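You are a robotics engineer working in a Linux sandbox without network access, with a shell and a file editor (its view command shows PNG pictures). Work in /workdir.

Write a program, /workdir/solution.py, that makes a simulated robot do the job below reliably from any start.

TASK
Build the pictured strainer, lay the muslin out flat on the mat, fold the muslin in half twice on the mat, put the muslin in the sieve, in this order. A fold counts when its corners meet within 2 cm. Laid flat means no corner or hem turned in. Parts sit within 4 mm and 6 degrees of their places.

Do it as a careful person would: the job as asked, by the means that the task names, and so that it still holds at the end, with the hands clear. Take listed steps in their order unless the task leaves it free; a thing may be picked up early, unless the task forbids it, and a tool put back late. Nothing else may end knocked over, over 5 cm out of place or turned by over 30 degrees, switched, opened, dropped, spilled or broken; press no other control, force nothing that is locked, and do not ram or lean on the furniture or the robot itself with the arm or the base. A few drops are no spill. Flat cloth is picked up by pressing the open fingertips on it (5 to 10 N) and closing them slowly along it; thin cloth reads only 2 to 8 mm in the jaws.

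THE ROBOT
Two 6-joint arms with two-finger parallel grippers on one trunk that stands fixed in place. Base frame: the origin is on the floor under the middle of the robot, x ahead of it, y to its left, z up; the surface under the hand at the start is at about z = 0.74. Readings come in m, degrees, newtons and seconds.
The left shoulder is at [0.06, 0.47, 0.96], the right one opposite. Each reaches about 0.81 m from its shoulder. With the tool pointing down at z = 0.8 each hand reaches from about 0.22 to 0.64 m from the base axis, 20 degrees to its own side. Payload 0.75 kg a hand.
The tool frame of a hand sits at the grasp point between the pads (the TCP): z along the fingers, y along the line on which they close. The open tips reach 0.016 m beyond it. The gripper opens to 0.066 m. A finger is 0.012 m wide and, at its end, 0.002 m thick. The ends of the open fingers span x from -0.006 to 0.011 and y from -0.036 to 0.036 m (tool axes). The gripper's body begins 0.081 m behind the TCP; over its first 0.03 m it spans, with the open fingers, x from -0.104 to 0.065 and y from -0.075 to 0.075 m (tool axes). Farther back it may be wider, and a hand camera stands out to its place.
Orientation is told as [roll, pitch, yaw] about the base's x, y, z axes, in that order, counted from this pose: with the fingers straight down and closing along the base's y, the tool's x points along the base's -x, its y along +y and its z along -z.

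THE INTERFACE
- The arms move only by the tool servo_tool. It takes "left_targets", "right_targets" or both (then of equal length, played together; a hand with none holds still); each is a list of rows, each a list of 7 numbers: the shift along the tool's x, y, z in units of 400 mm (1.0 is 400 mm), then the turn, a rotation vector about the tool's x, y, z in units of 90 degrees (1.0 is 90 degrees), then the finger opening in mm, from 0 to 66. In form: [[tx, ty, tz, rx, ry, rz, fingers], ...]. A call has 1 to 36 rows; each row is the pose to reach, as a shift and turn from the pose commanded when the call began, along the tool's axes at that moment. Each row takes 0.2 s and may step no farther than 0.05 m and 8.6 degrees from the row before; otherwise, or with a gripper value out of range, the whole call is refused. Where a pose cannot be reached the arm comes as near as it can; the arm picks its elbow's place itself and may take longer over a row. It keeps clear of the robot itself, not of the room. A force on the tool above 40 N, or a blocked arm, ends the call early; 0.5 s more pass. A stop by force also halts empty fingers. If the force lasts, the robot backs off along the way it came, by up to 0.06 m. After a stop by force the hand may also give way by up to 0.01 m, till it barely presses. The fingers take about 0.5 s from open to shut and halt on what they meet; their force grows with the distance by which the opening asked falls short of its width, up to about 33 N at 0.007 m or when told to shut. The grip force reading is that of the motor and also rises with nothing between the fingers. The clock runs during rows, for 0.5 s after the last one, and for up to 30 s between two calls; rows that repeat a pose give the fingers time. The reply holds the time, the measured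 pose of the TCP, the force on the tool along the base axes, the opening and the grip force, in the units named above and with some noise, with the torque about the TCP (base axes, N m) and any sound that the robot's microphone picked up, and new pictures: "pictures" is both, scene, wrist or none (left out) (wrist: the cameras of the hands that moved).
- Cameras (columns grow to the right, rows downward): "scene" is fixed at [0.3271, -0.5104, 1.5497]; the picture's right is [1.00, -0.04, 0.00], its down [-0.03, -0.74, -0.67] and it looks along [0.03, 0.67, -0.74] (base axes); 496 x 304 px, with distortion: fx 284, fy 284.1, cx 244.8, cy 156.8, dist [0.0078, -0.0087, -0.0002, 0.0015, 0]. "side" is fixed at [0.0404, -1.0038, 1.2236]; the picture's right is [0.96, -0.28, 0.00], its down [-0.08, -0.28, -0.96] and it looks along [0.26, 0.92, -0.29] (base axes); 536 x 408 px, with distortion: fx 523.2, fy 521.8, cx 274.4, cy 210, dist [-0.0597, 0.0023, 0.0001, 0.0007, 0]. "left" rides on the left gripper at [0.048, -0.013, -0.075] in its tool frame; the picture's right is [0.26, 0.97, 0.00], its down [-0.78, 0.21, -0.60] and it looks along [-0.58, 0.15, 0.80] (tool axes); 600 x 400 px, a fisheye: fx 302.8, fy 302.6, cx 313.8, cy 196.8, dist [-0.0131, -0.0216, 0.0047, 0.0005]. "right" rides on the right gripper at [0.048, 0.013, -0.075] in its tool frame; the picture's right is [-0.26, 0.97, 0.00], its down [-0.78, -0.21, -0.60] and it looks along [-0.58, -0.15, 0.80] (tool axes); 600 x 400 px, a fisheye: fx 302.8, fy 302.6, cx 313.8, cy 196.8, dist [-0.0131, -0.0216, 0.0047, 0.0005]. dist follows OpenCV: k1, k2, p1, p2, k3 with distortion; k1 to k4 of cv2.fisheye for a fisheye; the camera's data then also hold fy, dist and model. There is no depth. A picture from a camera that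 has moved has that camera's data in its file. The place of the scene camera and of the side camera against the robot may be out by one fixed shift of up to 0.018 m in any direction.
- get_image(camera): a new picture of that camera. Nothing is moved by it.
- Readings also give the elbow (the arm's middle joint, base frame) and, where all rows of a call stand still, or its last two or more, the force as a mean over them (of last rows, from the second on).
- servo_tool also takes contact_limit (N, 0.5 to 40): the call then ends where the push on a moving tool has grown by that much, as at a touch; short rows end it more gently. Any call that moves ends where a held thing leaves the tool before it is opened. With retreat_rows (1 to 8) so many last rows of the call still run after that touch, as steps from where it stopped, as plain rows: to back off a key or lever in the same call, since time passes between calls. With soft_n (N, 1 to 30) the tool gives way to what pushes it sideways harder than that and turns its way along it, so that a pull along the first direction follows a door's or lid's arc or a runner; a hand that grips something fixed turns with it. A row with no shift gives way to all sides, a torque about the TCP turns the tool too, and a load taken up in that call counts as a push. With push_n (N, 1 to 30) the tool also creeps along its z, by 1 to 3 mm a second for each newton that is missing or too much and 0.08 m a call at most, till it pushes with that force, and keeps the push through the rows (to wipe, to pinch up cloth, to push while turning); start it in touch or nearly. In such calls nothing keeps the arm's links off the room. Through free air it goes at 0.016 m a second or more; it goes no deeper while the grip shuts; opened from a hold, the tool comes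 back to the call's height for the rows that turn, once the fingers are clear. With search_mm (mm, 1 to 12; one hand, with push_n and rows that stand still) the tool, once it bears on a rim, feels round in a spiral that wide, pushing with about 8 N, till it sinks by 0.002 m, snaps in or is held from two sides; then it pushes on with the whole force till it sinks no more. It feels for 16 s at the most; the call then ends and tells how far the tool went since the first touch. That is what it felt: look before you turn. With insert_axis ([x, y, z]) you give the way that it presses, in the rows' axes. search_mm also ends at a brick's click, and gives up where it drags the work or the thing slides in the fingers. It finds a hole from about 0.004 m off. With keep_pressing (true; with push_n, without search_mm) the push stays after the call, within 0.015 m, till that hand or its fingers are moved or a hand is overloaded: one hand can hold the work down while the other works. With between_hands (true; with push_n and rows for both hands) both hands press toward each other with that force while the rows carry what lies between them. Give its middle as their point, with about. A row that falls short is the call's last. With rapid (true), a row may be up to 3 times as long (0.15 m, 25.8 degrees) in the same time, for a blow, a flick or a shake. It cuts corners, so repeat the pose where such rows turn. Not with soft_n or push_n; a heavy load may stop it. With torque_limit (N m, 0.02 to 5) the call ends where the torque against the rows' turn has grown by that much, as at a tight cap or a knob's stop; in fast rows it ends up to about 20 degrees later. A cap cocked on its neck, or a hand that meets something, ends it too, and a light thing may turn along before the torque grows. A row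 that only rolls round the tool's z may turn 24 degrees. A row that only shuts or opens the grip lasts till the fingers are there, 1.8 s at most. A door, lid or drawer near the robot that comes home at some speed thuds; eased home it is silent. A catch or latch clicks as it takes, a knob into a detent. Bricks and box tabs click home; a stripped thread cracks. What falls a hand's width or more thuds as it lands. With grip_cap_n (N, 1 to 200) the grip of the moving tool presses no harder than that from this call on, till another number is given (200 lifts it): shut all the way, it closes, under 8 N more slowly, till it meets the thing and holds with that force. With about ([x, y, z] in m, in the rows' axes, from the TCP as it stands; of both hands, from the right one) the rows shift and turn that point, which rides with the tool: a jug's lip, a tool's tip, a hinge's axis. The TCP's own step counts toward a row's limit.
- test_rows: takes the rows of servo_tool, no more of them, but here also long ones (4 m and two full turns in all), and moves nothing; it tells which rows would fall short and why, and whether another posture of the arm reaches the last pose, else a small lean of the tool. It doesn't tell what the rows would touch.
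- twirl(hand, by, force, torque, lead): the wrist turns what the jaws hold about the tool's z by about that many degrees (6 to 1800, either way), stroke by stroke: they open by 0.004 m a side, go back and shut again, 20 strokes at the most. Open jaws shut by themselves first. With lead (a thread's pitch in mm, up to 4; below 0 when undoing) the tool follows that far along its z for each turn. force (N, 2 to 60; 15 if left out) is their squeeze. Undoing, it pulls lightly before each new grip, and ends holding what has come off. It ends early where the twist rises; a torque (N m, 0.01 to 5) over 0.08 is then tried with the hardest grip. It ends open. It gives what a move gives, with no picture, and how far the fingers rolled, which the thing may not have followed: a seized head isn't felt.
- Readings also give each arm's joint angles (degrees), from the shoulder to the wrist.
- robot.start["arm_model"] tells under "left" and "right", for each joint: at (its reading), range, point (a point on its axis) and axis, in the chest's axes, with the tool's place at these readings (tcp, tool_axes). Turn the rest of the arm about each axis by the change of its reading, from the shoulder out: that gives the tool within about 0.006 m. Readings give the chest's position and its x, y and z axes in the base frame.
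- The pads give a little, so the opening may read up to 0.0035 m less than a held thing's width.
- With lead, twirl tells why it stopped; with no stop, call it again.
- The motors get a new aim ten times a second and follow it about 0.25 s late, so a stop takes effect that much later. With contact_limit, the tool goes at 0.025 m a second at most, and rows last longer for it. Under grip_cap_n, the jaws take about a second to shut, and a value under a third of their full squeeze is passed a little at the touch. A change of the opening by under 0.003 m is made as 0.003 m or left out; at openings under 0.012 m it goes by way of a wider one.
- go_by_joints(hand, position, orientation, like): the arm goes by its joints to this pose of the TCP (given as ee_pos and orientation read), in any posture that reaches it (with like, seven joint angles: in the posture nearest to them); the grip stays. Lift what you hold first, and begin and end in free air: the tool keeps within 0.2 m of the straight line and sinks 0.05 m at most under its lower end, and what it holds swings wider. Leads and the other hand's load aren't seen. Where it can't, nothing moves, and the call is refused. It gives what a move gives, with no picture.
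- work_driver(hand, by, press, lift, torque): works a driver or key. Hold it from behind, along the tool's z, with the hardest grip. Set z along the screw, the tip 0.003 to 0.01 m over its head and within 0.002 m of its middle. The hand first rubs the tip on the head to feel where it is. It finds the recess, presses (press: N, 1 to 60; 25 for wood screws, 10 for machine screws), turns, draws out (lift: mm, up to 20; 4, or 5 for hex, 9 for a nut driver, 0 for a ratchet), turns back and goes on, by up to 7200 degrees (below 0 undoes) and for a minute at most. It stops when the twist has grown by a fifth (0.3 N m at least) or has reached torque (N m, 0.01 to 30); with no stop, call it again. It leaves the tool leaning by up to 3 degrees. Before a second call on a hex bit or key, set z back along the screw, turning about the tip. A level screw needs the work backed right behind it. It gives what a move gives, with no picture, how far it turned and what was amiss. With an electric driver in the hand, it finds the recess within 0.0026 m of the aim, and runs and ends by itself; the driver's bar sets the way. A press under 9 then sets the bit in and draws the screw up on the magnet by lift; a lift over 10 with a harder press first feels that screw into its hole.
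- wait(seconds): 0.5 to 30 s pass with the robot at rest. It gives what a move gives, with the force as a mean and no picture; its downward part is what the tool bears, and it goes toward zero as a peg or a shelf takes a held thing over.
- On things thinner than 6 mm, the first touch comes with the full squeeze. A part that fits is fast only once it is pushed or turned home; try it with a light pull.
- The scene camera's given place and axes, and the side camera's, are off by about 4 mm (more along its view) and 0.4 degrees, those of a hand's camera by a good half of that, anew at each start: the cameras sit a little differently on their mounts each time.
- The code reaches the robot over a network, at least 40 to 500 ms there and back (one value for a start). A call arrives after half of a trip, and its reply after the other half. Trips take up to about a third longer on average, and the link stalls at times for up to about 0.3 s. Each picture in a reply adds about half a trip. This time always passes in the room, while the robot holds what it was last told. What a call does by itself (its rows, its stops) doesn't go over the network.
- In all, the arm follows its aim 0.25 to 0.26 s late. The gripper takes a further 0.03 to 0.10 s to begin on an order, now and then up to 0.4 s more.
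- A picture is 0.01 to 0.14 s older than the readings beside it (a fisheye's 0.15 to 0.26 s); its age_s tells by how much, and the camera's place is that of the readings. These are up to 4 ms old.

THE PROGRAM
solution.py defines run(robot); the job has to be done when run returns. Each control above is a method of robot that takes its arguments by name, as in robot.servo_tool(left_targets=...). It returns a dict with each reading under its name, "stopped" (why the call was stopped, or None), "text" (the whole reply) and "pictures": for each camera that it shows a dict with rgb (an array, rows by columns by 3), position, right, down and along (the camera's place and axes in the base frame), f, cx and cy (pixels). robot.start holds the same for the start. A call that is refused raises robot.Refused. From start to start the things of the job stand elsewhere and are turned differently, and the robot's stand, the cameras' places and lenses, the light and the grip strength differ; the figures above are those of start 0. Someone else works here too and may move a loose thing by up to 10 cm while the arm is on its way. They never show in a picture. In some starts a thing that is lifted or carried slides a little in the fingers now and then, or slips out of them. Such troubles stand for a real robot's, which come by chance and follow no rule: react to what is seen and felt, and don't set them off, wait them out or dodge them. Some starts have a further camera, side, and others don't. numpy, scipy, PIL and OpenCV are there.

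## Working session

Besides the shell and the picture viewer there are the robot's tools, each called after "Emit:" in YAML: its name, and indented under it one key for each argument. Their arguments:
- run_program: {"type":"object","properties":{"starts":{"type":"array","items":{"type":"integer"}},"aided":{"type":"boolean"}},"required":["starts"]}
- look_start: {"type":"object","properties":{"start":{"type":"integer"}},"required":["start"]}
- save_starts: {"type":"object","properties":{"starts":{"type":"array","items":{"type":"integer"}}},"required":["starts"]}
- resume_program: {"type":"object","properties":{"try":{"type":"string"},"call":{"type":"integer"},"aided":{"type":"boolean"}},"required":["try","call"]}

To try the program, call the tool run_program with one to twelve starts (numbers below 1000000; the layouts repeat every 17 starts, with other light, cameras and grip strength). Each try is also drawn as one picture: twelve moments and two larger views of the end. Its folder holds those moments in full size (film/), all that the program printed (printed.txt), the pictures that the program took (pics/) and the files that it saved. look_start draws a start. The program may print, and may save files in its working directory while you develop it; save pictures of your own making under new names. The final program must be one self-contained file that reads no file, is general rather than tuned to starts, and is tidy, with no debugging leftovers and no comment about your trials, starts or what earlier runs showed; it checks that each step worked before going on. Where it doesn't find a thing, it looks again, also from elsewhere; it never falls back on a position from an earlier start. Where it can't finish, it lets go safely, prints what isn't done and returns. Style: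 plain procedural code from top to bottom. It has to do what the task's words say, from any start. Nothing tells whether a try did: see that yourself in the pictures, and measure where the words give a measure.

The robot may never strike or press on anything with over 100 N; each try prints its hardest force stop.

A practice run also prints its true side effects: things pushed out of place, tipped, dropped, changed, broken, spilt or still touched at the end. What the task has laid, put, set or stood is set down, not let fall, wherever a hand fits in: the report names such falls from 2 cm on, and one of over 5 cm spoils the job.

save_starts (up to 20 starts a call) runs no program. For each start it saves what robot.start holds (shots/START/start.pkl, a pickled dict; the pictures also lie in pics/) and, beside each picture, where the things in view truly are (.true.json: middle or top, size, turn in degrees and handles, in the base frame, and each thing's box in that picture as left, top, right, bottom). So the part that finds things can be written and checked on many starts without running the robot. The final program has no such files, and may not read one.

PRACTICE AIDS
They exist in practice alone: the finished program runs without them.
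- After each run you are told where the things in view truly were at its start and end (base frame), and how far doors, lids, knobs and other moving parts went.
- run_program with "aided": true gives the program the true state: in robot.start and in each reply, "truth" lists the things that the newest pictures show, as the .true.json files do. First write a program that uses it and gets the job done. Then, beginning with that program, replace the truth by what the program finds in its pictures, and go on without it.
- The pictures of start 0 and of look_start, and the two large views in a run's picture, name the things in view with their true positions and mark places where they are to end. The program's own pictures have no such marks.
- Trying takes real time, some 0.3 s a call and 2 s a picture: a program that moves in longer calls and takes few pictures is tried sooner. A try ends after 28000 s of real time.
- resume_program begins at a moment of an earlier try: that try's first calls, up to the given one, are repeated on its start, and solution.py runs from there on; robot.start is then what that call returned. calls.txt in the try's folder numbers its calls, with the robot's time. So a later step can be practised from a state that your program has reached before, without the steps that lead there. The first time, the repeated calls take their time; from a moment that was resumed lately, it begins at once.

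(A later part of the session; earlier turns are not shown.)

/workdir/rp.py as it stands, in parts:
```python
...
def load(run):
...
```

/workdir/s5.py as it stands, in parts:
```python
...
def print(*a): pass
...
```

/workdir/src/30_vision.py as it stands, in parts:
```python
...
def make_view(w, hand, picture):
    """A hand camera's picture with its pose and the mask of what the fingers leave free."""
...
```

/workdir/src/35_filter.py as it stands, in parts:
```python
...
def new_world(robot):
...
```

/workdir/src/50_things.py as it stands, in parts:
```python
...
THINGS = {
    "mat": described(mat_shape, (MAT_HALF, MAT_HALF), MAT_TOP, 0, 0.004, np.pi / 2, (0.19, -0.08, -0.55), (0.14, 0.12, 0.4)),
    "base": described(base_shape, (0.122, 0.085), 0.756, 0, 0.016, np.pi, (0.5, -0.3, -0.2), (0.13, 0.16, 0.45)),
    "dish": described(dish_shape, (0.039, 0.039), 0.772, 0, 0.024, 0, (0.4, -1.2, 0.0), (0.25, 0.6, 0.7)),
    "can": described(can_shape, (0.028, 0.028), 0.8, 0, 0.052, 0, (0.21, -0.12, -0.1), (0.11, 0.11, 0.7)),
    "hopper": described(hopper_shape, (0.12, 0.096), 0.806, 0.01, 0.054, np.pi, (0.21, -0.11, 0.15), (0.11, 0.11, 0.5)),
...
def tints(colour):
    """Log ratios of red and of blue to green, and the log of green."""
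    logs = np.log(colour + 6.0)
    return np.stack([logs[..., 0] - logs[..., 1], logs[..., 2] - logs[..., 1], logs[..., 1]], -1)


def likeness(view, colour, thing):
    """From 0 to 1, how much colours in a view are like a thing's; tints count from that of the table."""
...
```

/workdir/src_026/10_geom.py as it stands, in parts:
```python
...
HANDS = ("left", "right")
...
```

```bash
cd /workdir && cat > q5.py <<'E'
from rp import *
import json
class R: pass
out={n:[] for n in THINGS}
N={'mat':'mat','base':'strainer base','dish':'drip dish','can':'catch can','hopper':'tin hopper','sieve':'sieve','post 1':'strainer post'}
for k in range(37):
    r=R();r.start=pickle.load(open(f'shots/{k}/start.pkl','rb'));w=new_world(r)
    for h in HANDS:
        v=make_view(w,h,r.start['pictures'][h]);f=glob.glob(f'shots/{k}/pics/*{h}.true.json')
        if not f: continue
        likeness(v,v['smooth'][:2,:2],THINGS['mat']);t=tints(v['smooth'])-v['table']
        if not .2<v['table'][1]-v['table'][0]: continue
        for th in json.load(open(f[0]))['things']:
            n=[a for a in N if N[a]==th['name']]
            if not n or 'box' not in th or 'centre' not in th: continue
            n=n[0];a,b,c,d=[max(int(x),0) for x in th['box']];m=np.zeros((400,600),bool);m[b:d,a:c]=1;m&=v['free']>0
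            off=(t-THINGS[n]['tint'])/THINGS[n]['leeway'];m&=(off**2).sum(2)<5
            if m.sum()>(400 if n in('can','dish','post 1') else 2500): out[n].append(np.r_[np.median(t[m],0),v['table'][:2],np.exp(v['table'][2])])
for n in N:
    a=np.array(out[n]);print(n,len(a),THINGS[n]['tint']);print(np.percentile(a,[0,10,50,90,100],axis=0).round(2))
E
python3 q5.py
```

```text
mat 55 [ 0.19 -0.08 -0.55]
[[  0.02  -0.1   -0.61  -0.27   0.01 154.92]
 [  0.16  -0.09  -0.53  -0.24   0.04 179.55]
 [  0.18  -0.07  -0.46  -0.21   0.07 212.38]
 [  0.19  -0.01  -0.38  -0.17   0.11 242.44]
 [  0.2    0.04   0.02  -0.15   0.15 258.43]]
base 64 [ 0.5 -0.3 -0.2]
[[  0.31  -0.42  -0.42  -0.28   0.01 154.92]
 [  0.38  -0.38  -0.33  -0.25   0.04 170.47]
 [  0.45  -0.3   -0.18  -0.21   0.08 206.81]
 [  0.56  -0.24  -0.09  -0.17   0.12 234.26]
 [  0.59  -0.16  -0.04  -0.15   0.15 258.43]]
dish 20 [ 0.4 -1.2  0. ]
[[  0.31  -1.08  -0.04  -0.27   0.05 154.92]
 [  0.32  -1.02  -0.02  -0.24   0.07 169.14]
 [  0.35  -0.88   0.05  -0.22   0.09 188.63]
 [  0.38  -0.76   0.08  -0.18   0.13 206.37]
 [  0.39  -0.71   0.11  -0.15   0.15 216.94]]
can 11 [ 0.21 -0.12 -0.1 ]
[[  0.19  -0.22  -0.47  -0.27   0.07 176.35]
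 [  0.19  -0.2   -0.24  -0.24   0.08 177.74]
 [  0.2   -0.13  -0.19  -0.22   0.1  188.14]
 [  0.25  -0.13  -0.14  -0.19   0.13 204.46]
 [  0.26  -0.12  -0.05  -0.18   0.15 210.42]]
hopper 36 [ 0.21 -0.11  0.15]
[[  0.04  -0.13  -0.08  -0.28   0.03 154.92]
 [  0.18  -0.13  -0.01  -0.25   0.05 164.2 ]
 [  0.21  -0.11   0.14  -0.22   0.09 186.61]
 [  0.22  -0.06   0.24  -0.18   0.13 206.81]
 [  0.23  -0.02   0.27  -0.15   0.15 216.94]]
sieve 26 [-0.25 -0.38 -0.4 ]
[[ -0.    -0.11  -0.44  -0.27   0.01 154.92]
 [ -0.    -0.1   -0.39  -0.25   0.06 172.79]
 [  0.01  -0.08  -0.24  -0.21   0.09 194.65]
 [  0.04  -0.04  -0.06  -0.18   0.13 229.04]
 [  0.1   -0.01  -0.    -0.15   0.15 258.43]]
post 1 66 [ 0.38 -0.45 -0.1 ]
[[  0.29  -0.49  -0.21  -0.28   0.03 160.51]
 [  0.33  -0.45  -0.11  -0.25   0.04 163.48]
 [  0.35  -0.43  -0.02  -0.21   0.08 178.6 ]
 [  0.38  -0.4    0.04  -0.17   0.14 204.46]
 [  0.41  -0.3    0.09  -0.16   0.15 214.28]]
```

```bash
cd /workdir && ls && wc -l src/*.py && cat mk && cat t10.py && cat devc.py
```

```text
an.py
c1.py
c2.py
cal1.py
cal2.py
col.py
dev.py
devc.py
f1.py
fake.py
fake2.py
fr.py
k1.py
k2.py
lock
m1.pkl
m1.py
m2.py
m3.py
mk
mm.py
mm2.py
mont.py
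pics
q1.py
q2.py
q3.py
q4.py
q5.py
rp.py
runs
s1.py
s2.py
s3.py
s4.py
s5.py
s6.py
s7.py
shots
solution.py
src
src_015
src_023
src_026
start0
t1.py
t10.py
t2.py
t3.py
t4.py
t5.py
t6.py
t7.py
t8.py
t9.py
t9lib.py
v
z1.py
z2.py
z3.py
   94 src/10_geom.py
  262 src/20_arm.py
  175 src/30_vision.py
  101 src/35_filter.py
  165 src/40_space.py
   51 src/45_map.py
  126 src/50_things.py
  112 src/52_find.py
  264 src/55_build.py
  150 src/60_cloth.py
  156 src/63_pinch.py
  197 src/65_handle.py
  135 src/70_fold.py
 1988 total
#!/bin/bash
cat src/[1-8]*.py devc.py "$@" dev.py > solution.py && python3 -c "import ast;ast.parse(open('solution.py').read())"

def run(robot):
    w = new_world(robot); w["chance"] = np.random.default_rng(0); w["true_base"] = truth(w, "strainer base")[0]
    regain_aims(w, HANDS)
    survey(w)
    for n in THINGS: part_state(w, n, "surveyed")
    feel_height(w, {"left": hold_pose(w, "left", apply(lay_frame(w), [-.03, .1, 0]), yaw_of(lay_frame(w)))}, MAT_TOP)
    checkpoint(w, "surveyed")
    build_strainer(w)
_fit_part = fit_part
def fit_part(w, job):
    checkpoint(w, job["part"]); _fit_part(w, job)

LAYOUT = {(0.409, 0.009): 0, (0.404, 0.049): 1, (0.41, 0.046): 2, (0.428, 0.028): 3, (0.417, 0.051): 4, (0.396, 0.011): 5, (0.397, 0.057): 6, (0.42, 0.081): 7, (0.381, 0.051): 8, (0.424, 0.059): 9, (0.388, 0.019): 10, (0.423, 0.035): 11, (0.439, 0.06): 12, (0.403, 0.031): 13, (0.408, 0.027): 14, (0.409, 0.026): 15, (0.433, 0.051): 16}
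rad = np.radians
def truth(w, name):
    return [t for t in w["reply"].get("truth", []) if t["name"] == name and "centre" in t]
MAT_SHAPE = lambda e: silhouette(rectangle(.15, .15, 0, BLUER, .01), .004, e)
def cloth_state(w, tag=""):
    for t in truth(w, "muslin"):
        c = np.array(t["own_corners"]); w["true_corners"] = c; w["open"] = t.get("lies_open")
        print("  cloth", tag, t["own_corners"], t.get("lies_open"), t.get("top_z"), np.linalg.norm(c - np.roll(c, -1, 0), axis=1).round(3))
        return c
    print("  cloth", tag, "not in view"); return w["true_corners"]

def show_map(w, views, cloth, tr=(), box=(.18, .7, -.36, .26)):
    col = np.zeros(MAP_XY.shape[:2] + (3,)); n = np.zeros(MAP_XY.shape[:2])
    for v in views:
        c, s = overhead(v, .745); col += c * s[..., None]; n += s
    im = np.ascontiguousarray((col / np.maximum(n, 1)[..., None]).clip(0, 255).astype(np.uint8))
    P = lambda p: tuple(np.round((np.asarray(p[:2]) - MAP_START) / CELL).astype(int)[::-1].tolist())
    if cloth:
        for p in cloth['outline']: cv2.circle(im, P(p), 0, (255, 0, 0))
        for j in jutting_points(cloth):
            cv2.line(im, P(j['point']), P(j['point'] + .02 * heading(j['inward'])), (0, 160, 0), 1); cv2.circle(im, P(j['point']), int(2 + 6 * j['likeness']), (0, 160, 0), 1)
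    for t in tr:
        if t['name'] == 'muslin':
            for c in t['own_corners']: cv2.drawMarker(im, P(c), (255, 0, 255), cv2.MARKER_TILTED_CROSS, 7)
    w["_map"] = (im, P, box, "%.2f" % cloth['share'] if cloth else '-')
def save_map(w, marks=(), text=""):
    im, P, box, t = w.pop("_map"); im = im.copy()
    for p in marks: cv2.line(im, P(p[0]), P(p[1]), (0, 0, 255), 5)
    a, b = P([box[0], box[2]]), P([box[1], box[3]])
    im = np.ascontiguousarray(im[a[1]:b[1], a[0]:b[0]][::-1, ::-1]); cv2.putText(im, "%d: %s %s" % (len(_LOG), t, text), (4, 18), 0, .55, (255, 0, 0), 2)
    cv2.imwrite("map_%03d.png" % len(_LOG), im[..., ::-1])
_find_cloth = find_cloth
def find_cloth(w, views):
    c = _find_cloth(w, views); show_map(w, views, c, w["reply"].get("truth", [])); return c
_pinch = pinch
def pinch(w, grasps):
    if "_map" in w: save_map(w, [[apply(g["pose"], TIP + [0, s * opening_for(g) / 2000, 0]) for s in (-1, 1)] for g in grasps.values()])
    r = _pinch(w, grasps); cloth_state(w, "pinched"); return r
def checkpoint(w, tag):
    print("checkpoint", tag); _pickle.dump({k: v for k, v in w.items() if k not in ("robot", "reply", "_map", "last_fit")}, open("ck_%03d.pkl" % len(_LOG), "wb"))
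def aided_start(robot):
    w = new_world(robot); w["chance"] = np.random.default_rng(int(robot.start["left_ee_pos"][0] * 1e4)); w["true_corners"] = None
    mat, base = truth(w, "mat")[0], truth(w, "strainer base")[0]; sv = [t for t in truth(w, "sieve") if t["centre"][2] > .75][0]; w["var"] = LAYOUT[tuple(mat["centre"][:2])]
    for hand in HANDS: reset_aim(w, hand)
    assume(w, "mat", upright(*mat["centre"][:2], .744, wrap(rad(mat["yaw"]), np.pi / 2)), .0004, .0004, .005)
    w["blocks"]["strainer"] = (upright(*base["centre"][:2], .868, rad(base["yaw"])), .122, .096)
    w["blocks"]["sieve"] = (upright(*base["centre"][:2], .892, rad(base["yaw"])), .088, .088)
    m = place_of(w, "mat")[:3, 3]; w["cloth_limit"] = base["centre"][1] - .125
    for v in watch(w, {h: watch_pose(w, h, m, SIDES[h] * 1.0, .33, .55) for h in HANDS}): observe(w, v, "mat", mat_shape)
    for v in watch(w, {h: watch_pose(w, h, m, -SIDES[h] * 1.75, .4, .42) for h in HANDS}): observe(w, v, "mat", mat_shape)
    feel_height(w, {h: hold_pose(w, h, apply(lay_frame(w), [-.03, SIDES[h] * .1, 0]), yaw_of(lay_frame(w))) for h in HANDS}, MAT_TOP)
    w["held_at"] = []; w["doubled"] = False; w["true_sieve"] = sv
    return w

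def resumed(robot, path):
    w = _pickle.load(open("/workdir/runs/" + path, "rb")); w["robot"] = robot; take_readings(w, robot.start)
    for h in HANDS: reset_aim(w, h)
    return w
_SHOTS = []
def snap(w, hand, point, tag, size=70, view=None):
    v = view or look(w, hand); u = pixels(v, np.array(point))
    im = cv2.resize(cv2.getRectSubPix(v["rgb"], (2 * size, 2 * size), tuple(map(float, u))), (220, 220), interpolation=cv2.INTER_CUBIC)
    im = np.ascontiguousarray((255 * (im[::-1, ::-1] / 255.) ** 1.5).astype(np.uint8)); cv2.putText(im, tag, (3, 14), 0, .5, (255, 0, 0), 1); _SHOTS.append(im)
    M = np.zeros((220 * ((len(_SHOTS) + 7) // 8), 1760, 3), np.uint8)
    for k, i in enumerate(_SHOTS): M[k // 8 * 220:k // 8 * 220 + 220, k % 8 * 220:k % 8 * 220 + 220] = i
    cv2.imwrite("snaps.png", M[..., ::-1])

def variant():
    import os
    for k in range(99):
        try: os.close(os.open("/workdir/lock/%d" % k, os.O_CREAT | os.O_EXCL)); print("variant", k, _time.time()); return k
        except FileExistsError: pass

def see(w, target):
    cloth = look_at_cloth(w, target); cloth_state(w, "seen %.2f" % cloth["share"])
    corners, miss = four_sides(cloth); gaps = corner_gaps(cloth)[1]
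    print("quad", miss, side_lengths(corners), "gaps", (gaps * 1e3).round())
    return cloth, corners, miss, gaps

TRUE_NAME = {"base": "strainer base", "dish": "drip dish", "can": "catch can", "hopper": "tin hopper", "sieve": "sieve", "mat": "mat", **dict.fromkeys(POSTS, "strainer post")}
def part_state(w, name, tag, held=None):
    T = tool(w, "left") @ held if held is not None else place_of(w, name); th = THINGS[name]
    c = apply(T, [0, 0, (th["above"] - th["below"]) / 2]); b = truth(w, "strainer base"); ts = truth(w, TRUE_NAME[name])
    if not ts: print("  true", name, tag, "not in view"); return
    t = min(ts, key=lambda t: np.linalg.norm(t["centre"] - c))
    if b: w["true_base"] = b[0]
    b = w["true_base"]; B = upright(*b["centre"][:2], .756, rad(b["yaw"])); own = place_of(w, "base"); own = upright(*own[:3, 3], yaw_of(B) + wrap(yaw_of(own) - yaw_of(B), np.pi))
    print("  true", name, tag, "in base", (apply(inv(B), t["centre"]) * 1e3).round(1), "yaw", wrap(rad(t["yaw"] - b["yaw"]), th["period"] or 7).round(3), "tilt", t.get("tilt"), "believed", (apply(inv(own), c) * 1e3).round(1), "tilt", np.degrees(np.arccos(min(T[2, 2], 1))).round(1), "base", b["centre"], b["yaw"])
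```

```bash
cd /workdir && cat src/10_geom.py src/20_arm.py src/30_vision.py
```

```text
import cv2
import numpy as np

TABLE, TABLE_EDGE = 0.74, 0.222
HANDS = ("left", "right")
SIDES = {"left": 1.0, "right": -1.0}
DOWN = np.diag([-1.0, 1.0, -1.0])
UP = np.array([0.0, 0.0, 1.0])


class GiveUp(Exception):
    """A step cannot be finished."""


# ---------------------------------------------------------------- poses

def rot(vector):
    return cv2.Rodrigues(np.asarray(vector, float))[0]


def rotvec(R):
    skew = np.array([R[2, 1] - R[1, 2], R[0, 2] - R[2, 0], R[1, 0] - R[0, 1]]) / 2
    sine, cosine = np.linalg.norm(skew), (np.trace(R) - 1) / 2
    if cosine < -0.99:
        return cv2.Rodrigues(np.ascontiguousarray(R))[0].ravel()
    return skew * np.arctan2(sine, cosine) / max(sine, 1e-15)


def pose(R=np.eye(3), p=(0, 0, 0)):
    T = np.eye(4)
    T[:3, :3], T[:3, 3] = R, p
    return T


def inv(T):
    return pose(T[:3, :3].T, -T[:3, :3].T @ T[:3, 3])


def apply(T, points):
    return np.asarray(points, float) @ T[:3, :3].T + T[:3, 3]


def from6(v):
    return pose(rot(v[3:]), v[:3])


def to6(T):
    return np.r_[T[:3, 3], rotvec(T[:3, :3])]


def upright(x, y, z, yaw=0.0):
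    return pose(rot(UP * yaw), (x, y, z))


def shifted(T, shift):
    return pose(T[:3, :3], T[:3, 3] + shift)


def raised(T, height):
    return shifted(T, UP * height)


def yaw_of(T):
    return np.arctan2(T[1, 0], T[0, 0])


def wrap(angle, period=2 * np.pi):
    return (angle + period / 2) % period - period / 2


def unit(v):
    return v / (np.linalg.norm(v, axis=-1, keepdims=True) + 1e-12)


def heading(angle):
    return np.array([np.cos(angle), np.sin(angle), 0.0])


def bearing(v):
    return np.arctan2(v[1], v[0])


def tool_axes(yaw=0.0, pitch=0.0, roll=0.0):
    return rot(UP * yaw) @ rot([0, pitch, 0]) @ rot([roll, 0, 0]) @ DOWN


def between(A, B, share):
    turn = rotvec(A[:3, :3].T @ B[:3, :3])
    return pose(A[:3, :3] @ rot(turn * share), A[:3, 3] + (B[:3, 3] - A[:3, 3]) * share)


def spread(*sigmas):
    return np.diag(np.concatenate([np.atleast_1d(s) for s in sigmas]) ** 2.0)


# ---------------------------------------------------------------- arms

JOINTS = [0, 1, 3, 4, 5, 6]
OPEN = 66.0
STIFFNESS = np.degrees([4.2, 4.2, 3.8, 2.2, 2.2, 2.2])


def chain(arm, q):
    """The tool's pose at the joint angles q, and its Jacobian."""
    T, points, axes = np.eye(4), [], []
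    for axis, point, turn in zip(arm["axes"], arm["points"], q - arm["at"]):
        points.append(apply(T, point))
        axes.append(T[:3, :3] @ axis)
        R = rot(axis * turn)
        T = T @ pose(R, point - R @ point)
    T = T @ arm["tool"]
    return T, np.c_[np.cross(axes, T[:3, 3] - np.array(points)), axes].T


def solve_joints(arm, T, q):
    """Joint angles near q that put the tool at T, or None."""
    for _ in range(40):
        now, J = chain(arm, q)
        miss = np.r_[T[:3, 3] - now[:3, 3], rotvec(T[:3, :3] @ now[:3, :3].T)]
        if np.abs(miss).max() < 2e-6:
            return q
        step = np.linalg.solve(J.T @ J + 1e-7 * np.eye(6), J.T @ miss)
        q = q + step * min(1.0, 0.3 / np.abs(step).max())
        q[2] = max(q[2], np.radians(13.0))
    return None


def fresh_joints(arm, T):
    """Joint angles for T with the elbow up and the wrist bent down, or None."""
    side = SIDES[arm["hand"]]
    way = bearing(apply(T, [0, 0, -0.2]) - arm["points"][1])
    roll = wrap(np.arctan2(-T[0, 1], T[1, 1]) - way)
    return solve_joints(arm, T, np.array([-side * way, 0.3, 1.3, 0.0, 1.3, side * roll]))


def reachable(arm, T):
    q = fresh_joints(arm, T)
    return (q is not None and q[2] > np.radians(30.0) and q[4] > np.radians(15.0)
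            and bool(np.all((q > arm["range"][:, 0] + 0.1) & (q < arm["range"][:, 1] - 0.1))))


def within_reach(arm, T):
    """T, drawn toward the shoulder if the arm is too short for it."""
    span = apply(T, [0, 0, -0.2]) - arm["points"][1]
    return shifted(T, -unit(span) * max(np.linalg.norm(span) - 0.598, 0.0))


def new_arm(start, hand):
    model, chest = start["arm_model"][hand], np.array(start["chest position"])
    axes = rot(rotvec(np.array(model["tool_axes"]).T @ DOWN)) @ DOWN
    return {"hand": hand, "at": np.radians(model["at"])[JOINTS], "range": np.radians(model["range"])[JOINTS],
            "axes": unit(np.array(model["axis"])[JOINTS]), "points": np.array(model["point"])[JOINTS] + chest,
            "tool": pose(axes, np.array(model["tcp"]) + chest),
            "trim": np.zeros((2, 6)), "load": 0.0, "grip": OPEN, "lost_aim": True}


def take_readings(w, reply):
    w["reply"] = reply
    for hand in HANDS:
        arm = w[hand]
        roll, pitch, yaw = np.radians(reply[hand + "_orientation"])
        arm["read"] = pose(tool_axes(yaw, pitch, roll), reply[hand + "_ee_pos"])
        coarse = np.radians(reply[hand + "_joint angles"])[JOINTS]
        fine = solve_joints(arm, arm["read"], coarse)
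        arm["q"] = fine if fine is not None and np.abs(fine - coarse).max() < 0.02 else coarse
        arm["opening"] = reply[hand + "_opening"]
        arm["force"] = np.array(reply.get(hand + "_mean force", reply[hand + "_wrist_force"]))


def arm_errors(w, hand, state=None):
    """What the filter holds of an arm: its joints' errors, its camera mount's error, and its height error."""
    own = (w["state"] if state is None else state)[13 * HANDS.index(hand):]
    return own[:6], own[6:12], own[12]


def tool(w, hand, q=None, state=None):
    """Where the tool truly is at these joint readings."""
    joints, _, height = arm_errors(w, hand, state)
    return raised(chain(w[hand], (w[hand]["q"] if q is None else q) + joints)[0], height)


def readings_for(w, hand, T, near):
    """The joint readings at which the tool truly is at T."""
    joints, _, height = arm_errors(w, hand)
    q = solve_joints(w[hand], within_reach(w[hand], raised(T, -height)), near + joints)
    if q is None:
        raise GiveUp("the %s arm cannot reach %s" % (hand, np.round(T[:3, 3], 2)))
    return q - joints


def reset_aim(w, hand):
    """Stay in place by an absolute command, after which the arm's aim is known again."""
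    arm = w[hand]
    q = arm["q"] - softness(arm, arm["q"])[0]
    aim = chain(arm, q)[0]
    R = aim[:3, :3] @ DOWN
    angles = np.degrees([np.arctan2(R[2, 1], R[2, 2]), -np.arcsin(R[2, 0]), np.arctan2(R[1, 0], R[0, 0])])
    try:
        take_readings(w, w["robot"].go_by_joints(hand=hand, position=aim[:3, 3].tolist(), orientation=angles.tolist(),
                                                 like=np.insert(np.degrees(q), 2, 0.0).tolist()))
    except w["robot"].Refused:
        return
    arm["aim"], arm["lost_aim"] = aim, False


def regain_aims(w, hands):
    for hand in hands:
        if w[hand]["lost_aim"]:
            reset_aim(w, hand)


def play(w, aims, grips, **options):
    """Send each hand's list of aims and openings; tell whether they all ran."""
    count = len(next(iter(aims.values())))
    for first in range(0, count, 36):
        rows = {}
        for hand in aims:
            steps = [to6(inv(w[hand]["aim"]) @ T) for T in aims[hand][first:first + 36]]
            rows[hand + "_targets"] = [[*map(float, v[:3] / 0.4), *map(float, v[3:] / (np.pi / 2)), float(g)]
                                       for v, g in zip(steps, grips[hand][first:])]
        shown = options.get("pictures", "none") if first + 36 >= count else "none"
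        reply = w["robot"].servo_tool(**rows, **{**options, "pictures": shown})
        take_readings(w, reply)
        for hand in aims:
            arm = w[hand]
            arm["aim"], arm["grip"] = aims[hand][:first + 36][-1], grips[hand][:first + 36][-1]
            if reply["stopped"] or "push_n" in options or hand + " hand out of reach" in reply["text"]:
                arm["aim"], arm["lost_aim"] = arm["read"], True
            if reply["stopped"]:
                arm["grip"] = grips[hand][0]
        if reply["stopped"]:
            return False
    return True


def split_turn(arm, T):
    """A tool's lean as a rotation vector, and its yaw counted from the way that the arm reaches out."""
    lean = unit(np.cross(-UP, T[:3, 2])) * np.arccos(np.clip(-T[2, 2], -1, 1))
    R, way = rot(-lean) @ T[:3, :3], bearing(apply(T, [0, 0, -0.2]) - arm["points"][1])
    return np.r_[lean[:2], way + wrap(np.arctan2(-R[0, 1], R[1, 1]) - way)]


def turn_between(arm, A, B):
    return np.linalg.norm(split_turn(arm, B) - split_turn(arm, A))


def swung(arm, A, B, share):
    """A pose on the way from A to B, turning the way round that the wrist allows."""
    turn = split_turn(arm, A) * (1 - share) + split_turn(arm, B) * share
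    return pose(rot([turn[0], turn[1], 0.0]) @ tool_axes(turn[2]), A[:3, 3] + (B[:3, 3] - A[:3, 3]) * share)


def lay_path(w, starts, goals, step):
    """Cut the straight lines through each hand's goals into rows, the same number for all hands."""
    paths = {hand: [starts[hand]] for hand in goals}
    for leg in range(len(next(iter(goals.values())))):
        ends = {hand: (paths[hand][-1], goals[hand][leg]) for hand in goals}
        count = max(max(np.linalg.norm(B[:3, 3] - A[:3, 3]) / step, turn_between(w[hand], A, B) / min(0.125, step * 6))
                    for hand, (A, B) in ends.items())
        count = max(int(np.ceil(count)), 1)
        for hand, (A, B) in ends.items():
            paths[hand] += [swung(w[hand], A, B, k / count) for k in range(1, count + 1)]
    for path in paths.values():
        path.insert(-1, between(path[-2], path[-1], 0.7))
    return paths


def softness(arm, q):
    """How far each joint sags under gravity, and how far it trails its aim because of friction."""
    shoulder, elbow, wrist = -chain(arm, q)[1][2, [1, 2, 4]]
    torque = 19.1 * shoulder - 7.6 * elbow - 7.2 * wrist + arm["load"] * shoulder
    sag = np.array([0.0, 0.1 + 0.19 * torque, 0.25, 0.0, 0.05, 0.0])
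    drag = np.array([0.12, 0.48 + 0.096 * abs(torque), 0.46, 0.08, 0.26, 0.11])
    return np.radians(sag), np.radians(drag)


def lead_friction(w, hand, path, force):
    """Aims that make the joints follow the path in spite of their friction, and the ways they turn last."""
    arm = w[hand]
    q, slack, way, angles, ways = arm["q"], arm["q"], np.zeros(6), [], []
    for T in path:
        q = readings_for(w, hand, T, q)
        moving = np.abs(q - slack) > 0.001
        way = np.where(moving, np.sign(q - slack), way)
        slack = np.where(moving, q - way * 0.001, slack)
        angles.append(q)
        ways.append(way)
    ways[0] = ways[1]
    aims = []
    for q, turning in zip(angles + [angles[-1]] * 2, ways + [way, 0 * way]):
        sag, drag = softness(arm, q)
        trim = arm["trim"].mean(0) + turning * (arm["trim"][1] - arm["trim"][0]) / 2
        push = force @ chain(arm, q)[1][:3] / STIFFNESS
        aims.append(chain(arm, q - sag + turning * drag + trim + push)[0])
    return aims, angles[-1], way


def pressing_aim(arm, q, force):
    """The aim that makes the tool, when it rests on something at the joint readings q, bear down with this force."""
    sag, drag = softness(arm, q)
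    torques = -force * chain(arm, q)[1][2]
    return chain(arm, q - sag + torques / STIFFNESS + 0.5 * drag * (np.arange(6) == 1))[0]


def within_row_limits(w, aims):
    """Put in extra rows wherever a step is too long for one."""
    out = {hand: [w[hand]["aim"]] for hand in aims}
    for row in range(len(next(iter(aims.values())))):
        sizes = [to6(inv(out[hand][-1]) @ aims[hand][row]) for hand in aims]
        count = 1 + int(max(max(np.linalg.norm(v[:3]) / 0.048, np.linalg.norm(v[3:]) / 0.145) for v in sizes))
        for hand in aims:
            last = out[hand][-1]
            out[hand] += [between(last, aims[hand][row], k / count) for k in range(1, count + 1)]
    return {hand: rows[1:] for hand, rows in out.items()}


def move_hands(w, goals, step=0.035, grip=None, learn=False, forces=None, **options):
    """Move the tools along straight lines through their goals; tell whether the move ran to its end.

    `grip` is one opening, or each hand's openings in the last rows; `forces` is what each hand exerts on the way."""
    paths = lay_path(w, {hand: tool(w, hand) for hand in goals}, goals, step)
    plans = {hand: lead_friction(w, hand, paths[hand], forces[hand] if forces else np.zeros(3)) for hand in goals}
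    aims = within_row_limits(w, {hand: plans[hand][0] for hand in goals})
    lasts = grip if isinstance(grip, dict) else {hand: [w[hand]["grip"] if grip is None else grip] for hand in goals}
    grips = {hand: ([lasts[hand][0]] * len(aims[hand]) + lasts[hand])[-len(aims[hand]):] for hand in goals}
    done = play(w, aims, grips, **options)
    for hand, (_, wanted, way) in plans.items():
        arm = w[hand]
        if done and learn and not arm["lost_aim"]:
            limit = 0.6 * softness(arm, wanted)[1] + 0.001
            arm["trim"] = np.clip(arm["trim"] + 0.5 * (wanted - arm["q"]) * np.array([way < 0, way > 0]), -limit, limit)
    return done


def move(w, hand, *goals, **options):
    return move_hands(w, {hand: list(goals)}, **options)


def miss_of(w, hand, goal, point=(0, 0, 0)):
    """How far a point that rides with the tool is from its goal."""
    return apply(tool(w, hand), point) - apply(goal, point)


def settle(w, hand, goal, tolerance=0.001, point=(0, 0, 0), tries=4, **options):
    """Creep to the goal in free air until the readings agree with it."""
    for _ in range(tries):
        miss = miss_of(w, hand, goal, point)
        if np.linalg.norm(miss * [1, 1, 0.5]) < tolerance:
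            return True
        move(w, hand, goal, step=0.008, learn=True, **options)
    return False


def set_grips(w, hands, opening, **options):
    """Change the opening while the arms stand still."""
    return play(w, {hand: [w[hand]["aim"]] * 2 for hand in hands}, dict.fromkeys(hands, [opening] * 2), **options)

# ---------------------------------------------------------------- cameras

FINGER = np.array([[0.009, 0, 0.014], [0.009, 0.002, 0.014], [-0.004, 0, 0.016], [-0.004, 0.002, 0.016],
                   [0.021, 0.022, -0.041], [0.019, 0, -0.041], [-0.014, 0, -0.058], [-0.012, 0, -0.068],
                   [-0.012, 0.022, -0.068], [0.02, 0.022, -0.068]])
KNUCKLE = np.array([[0.0155 + 0.014 * np.cos(a), y, -0.055 + 0.014 * np.sin(a)]
                    for a in np.arange(12) * np.pi / 6 for y in (0, 0.024)]
                   + [[x, y, -0.072] for x in (-0.01, 0.026) for y in (0, 0.03)])


def project(view, points):
    """Pixels of points given in the frame of a fisheye camera."""
    radius = np.hypot(points[..., 0], points[..., 1]) + 1e-12
    angle, k = np.minimum(np.arctan2(radius, points[..., 2]), 1.5), view["dist"]
    square = angle * angle
    scale = angle * (1 + square * (k[0] + square * (k[1] + square * (k[2] + square * k[3])))) / radius
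    return np.stack([view["f"] * scale * points[..., 0] + view["cx"],
                     view["fy"] * scale * points[..., 1] + view["cy"]], -1)


def pixels(view, points):
    """Pixels of points given in the base frame."""
    return project(view, apply(inv(view["camera"]), points))


def sight_lines(view, uv):
    """Directions, in the base frame, in which pixels look."""
    x, y = (uv[..., 0] - view["cx"]) / view["f"], (uv[..., 1] - view["cy"]) / view["fy"]
    radius, k = np.hypot(x, y) + 1e-12, view["dist"]
    angle = radius
    for _ in range(6):
        angle = radius / (1 + k[0] * angle ** 2 + k[1] * angle ** 4 + k[2] * angle ** 6 + k[3] * angle ** 8)
    local = np.stack([np.sin(angle) * x / radius, np.sin(angle) * y / radius, np.cos(angle)], -1)
    return local @ view["camera"][:3, :3].T


def sample(image, uv, how=cv2.INTER_LINEAR):
    uv = uv.astype(np.float32)
    return cv2.remap(image, uv[..., 0], uv[..., 1], how)


def disc(radius):
    return cv2.getStructuringElement(cv2.MORPH_ELLIPSE, (2 * radius + 1, 2 * radius + 1))


def hide(view, points, margin=3):
    """Mark the convex body with these corners (camera frame) as blocking the view."""
    i, j = np.triu_indices(len(points), 1)
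    dense = np.vstack([points[i] + (points[j] - points[i]) * share for share in np.linspace(0, 1, 7)])
    dense = dense[dense[:, 2] > 0.1 * np.linalg.norm(dense, axis=1)]
    if len(dense) > 2:
        blocked = np.zeros_like(view["free"])
        cv2.fillConvexPoly(blocked, cv2.convexHull(project(view, dense).astype(np.int32)), 1)
        view["free"][cv2.dilate(blocked, disc(margin)) > 0] = 0


def mount(w, hand, state=None):
    """The pose of a hand's camera in its tool frame."""
    return w[hand]["mount"] @ from6(arm_errors(w, hand, state)[1])


def camera_pose(w, view, state=None):
    return tool(w, view["hand"], view["q"], state) @ mount(w, view["hand"], state)


def make_view(w, hand, picture):
    """A hand camera's picture with its pose and the mask of what the fingers leave free."""
    view = dict(picture, hand=hand, q=w[hand]["q"], opening=w[hand]["opening"])
    view["smooth"] = cv2.GaussianBlur(picture["rgb"].astype(np.float32), (0, 0), 0.7)
    rows, columns = np.indices(picture["rgb"].shape[:2])
    view["free"] = (np.hypot(columns - view["cx"], rows - view["cy"]) < view["f"]).astype(np.uint8)
    other = HANDS[1 - HANDS.index(hand)]
    view["camera"], view["other arm"] = camera_pose(w, view), arm_balls(w, other, tool(w, other))
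    for side in (-1, 1):
        for body in (FINGER, KNUCKLE):
            hide(view, apply(inv(mount(w, hand)), (body + [0, view["opening"] / 2, 0]) * [1, side, 1]), 5)
    return view


def look(w, hand):
    return make_view(w, hand, w["robot"].get_image(camera=hand)["pictures"][hand])


# ---------------------------------------------------------------- outlines
# An outline is an array of rows: a point, the tangent there (counter-clockwise round the thing,
# as the camera sees it), and the way in which the colour changes outward (zero for any way).

ANY, BRIGHTER = np.zeros(3), np.ones(3) / 3 ** 0.5
BLUER = np.array([-1.0, 0.0, 1.0]) / 2 ** 0.5
GREENER = np.array([-1.0, 2.0, -1.0]) / 6 ** 0.5


def line(a, b, colour, step=0.005):
    a, b = np.asarray(a, float), np.asarray(b, float)
    count = max(int(np.linalg.norm(b - a) / step), 2)
    share = (np.arange(count)[:, None] + 0.5) / count
    return np.c_[a + share * (b - a), np.tile(unit(b - a), (count, 1)), np.tile(colour, (count, 1))]


def circle(middle, radius, colour, count=24):
    angle = (np.arange(count) + 0.5) * 2 * np.pi / count
    out = np.c_[np.cos(angle), np.sin(angle), np.zeros(count)]
    return np.c_[np.asarray(middle) + radius * out, np.cross(UP, out), np.tile(colour, (count, 1))]


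def facing(outline, eye):
    """Which points of a level outline have their outer side turned to the eye."""
    return (np.cross(outline[:, 3:6], UP) * (eye - outline[:, :3])).sum(1) > 0


def rectangle(half_x, half_y, z, colour, step=0.005):
    corners = np.array([[half_x, half_y, z], [-half_x, half_y, z], [-half_x, -half_y, z], [half_x, -half_y, z]])
    return np.vstack([line(corners[k - 1], corners[k], colour, step) for k in range(4)])


def silhouette(top, height, eye):
    """The outline of an upright solid with this top edge: its foot on the near side, its top on the far."""
    outline = top.copy()
    outline[facing(top, eye), 2] -= height
    return outline


def flanks(radius, low, high, eye, colour, step=0.003):
    """The two straight edges of an upright cylinder's outline."""
    spread_angle = np.arccos(min(radius / np.hypot(eye[0], eye[1]), 1.0))
    right, left = (radius * heading(bearing(eye) + side * spread_angle) for side in (1, -1))
    return np.vstack([line(right + UP * low, right + UP * high, colour, step),
                      line(left + UP * high, left + UP * low, colour, step)])


def find_edges(view, T, outline, reach):
    """Look for each outline point's edge up to `reach` pixels across it; T puts the outline in the camera frame."""
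    points = apply(T, outline[:, :3])
    uv = project(view, points)
    along = unit(project(view, points + 1e-4 * outline[:, 3:6] @ T[:3, :3].T) - uv)
    out = along[:, ::-1] * [-1, 1]
    offsets = np.arange(-reach - 1, reach + 1.1, 0.5)
    grid = uv[:, None] + offsets[None, :, None] * out[:, None]
    profile = sum(sample(view["smooth"], grid + k * along[:, None], cv2.INTER_CUBIC) for k in (-1, 0, 1)) / 3
    free = sample(view["free"], grid, cv2.INTER_NEAREST) > 0
    change = profile[:, 2:] - profile[:, :-2]
    strength = np.where(outline[:, 6:].any(1)[:, None], (change * outline[:, None, 6:]).sum(2),
                        np.linalg.norm(change, axis=2))
    before, here, after = strength[:, :-2], strength[:, 1:-1], strength[:, 2:]
    offsets = offsets[2:-2]
    peaks = (here > before) & (here >= after) & (here > 3.0) & free[:, :-4] & free[:, 4:]
    score = np.sqrt(np.abs(here)) * peaks * np.exp(-0.5 * (offsets / reach) ** 2)
    best = np.arange(len(uv)), score.argmax(1)
    offset = offsets[best[1]] + 0.25 * (before - after)[best] / np.minimum((before - 2 * here + after)[best], -1e-6)
    seen = free[:, free.shape[1] // 2] & (points[:, 2] > 0)
    return uv + offset[:, None] * out, out, seen & (score[best] > 0), seen


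def fit_outline(view, guess, shape, doubt, reaches):
    """Fit a thing's pose in the camera frame to the picture's edges, given a guess and its covariance."""
    T, prior = guess, np.linalg.inv(doubt)
    information, error, seen = np.zeros((6, 6)), np.zeros(0), np.zeros(0)
    for reach in reaches:
        outline = shape(inv(T)[:3, 3])
        edge, out, found, seen = find_edges(view, T, outline, reach)

        def errors(trial):
            return ((project(view, apply(trial, outline[found, :3])) - edge[found]) * out[found]).sum(1)

        for _ in range(3):
            error = errors(T)
            J = np.stack([(errors(T @ from6(d * 1e-6)) - error) / 1e-6 for d in np.eye(6)], 1)
            weight = 1 / (1 + (error / (0.25 * reach)) ** 2) / (0.35 * reach) ** 2
            information = J.T @ (J * weight[:, None])
            T = T @ from6(-np.linalg.solve(information + prior, J.T @ (weight * error) + prior @ to6(inv(guess) @ T)))
        error = errors(T)
    hits = int((np.abs(error) < 0.8).sum())
    return {"pose": T, "information": information, "hits": hits, "share": hits / max(seen.sum(), 1)}
```

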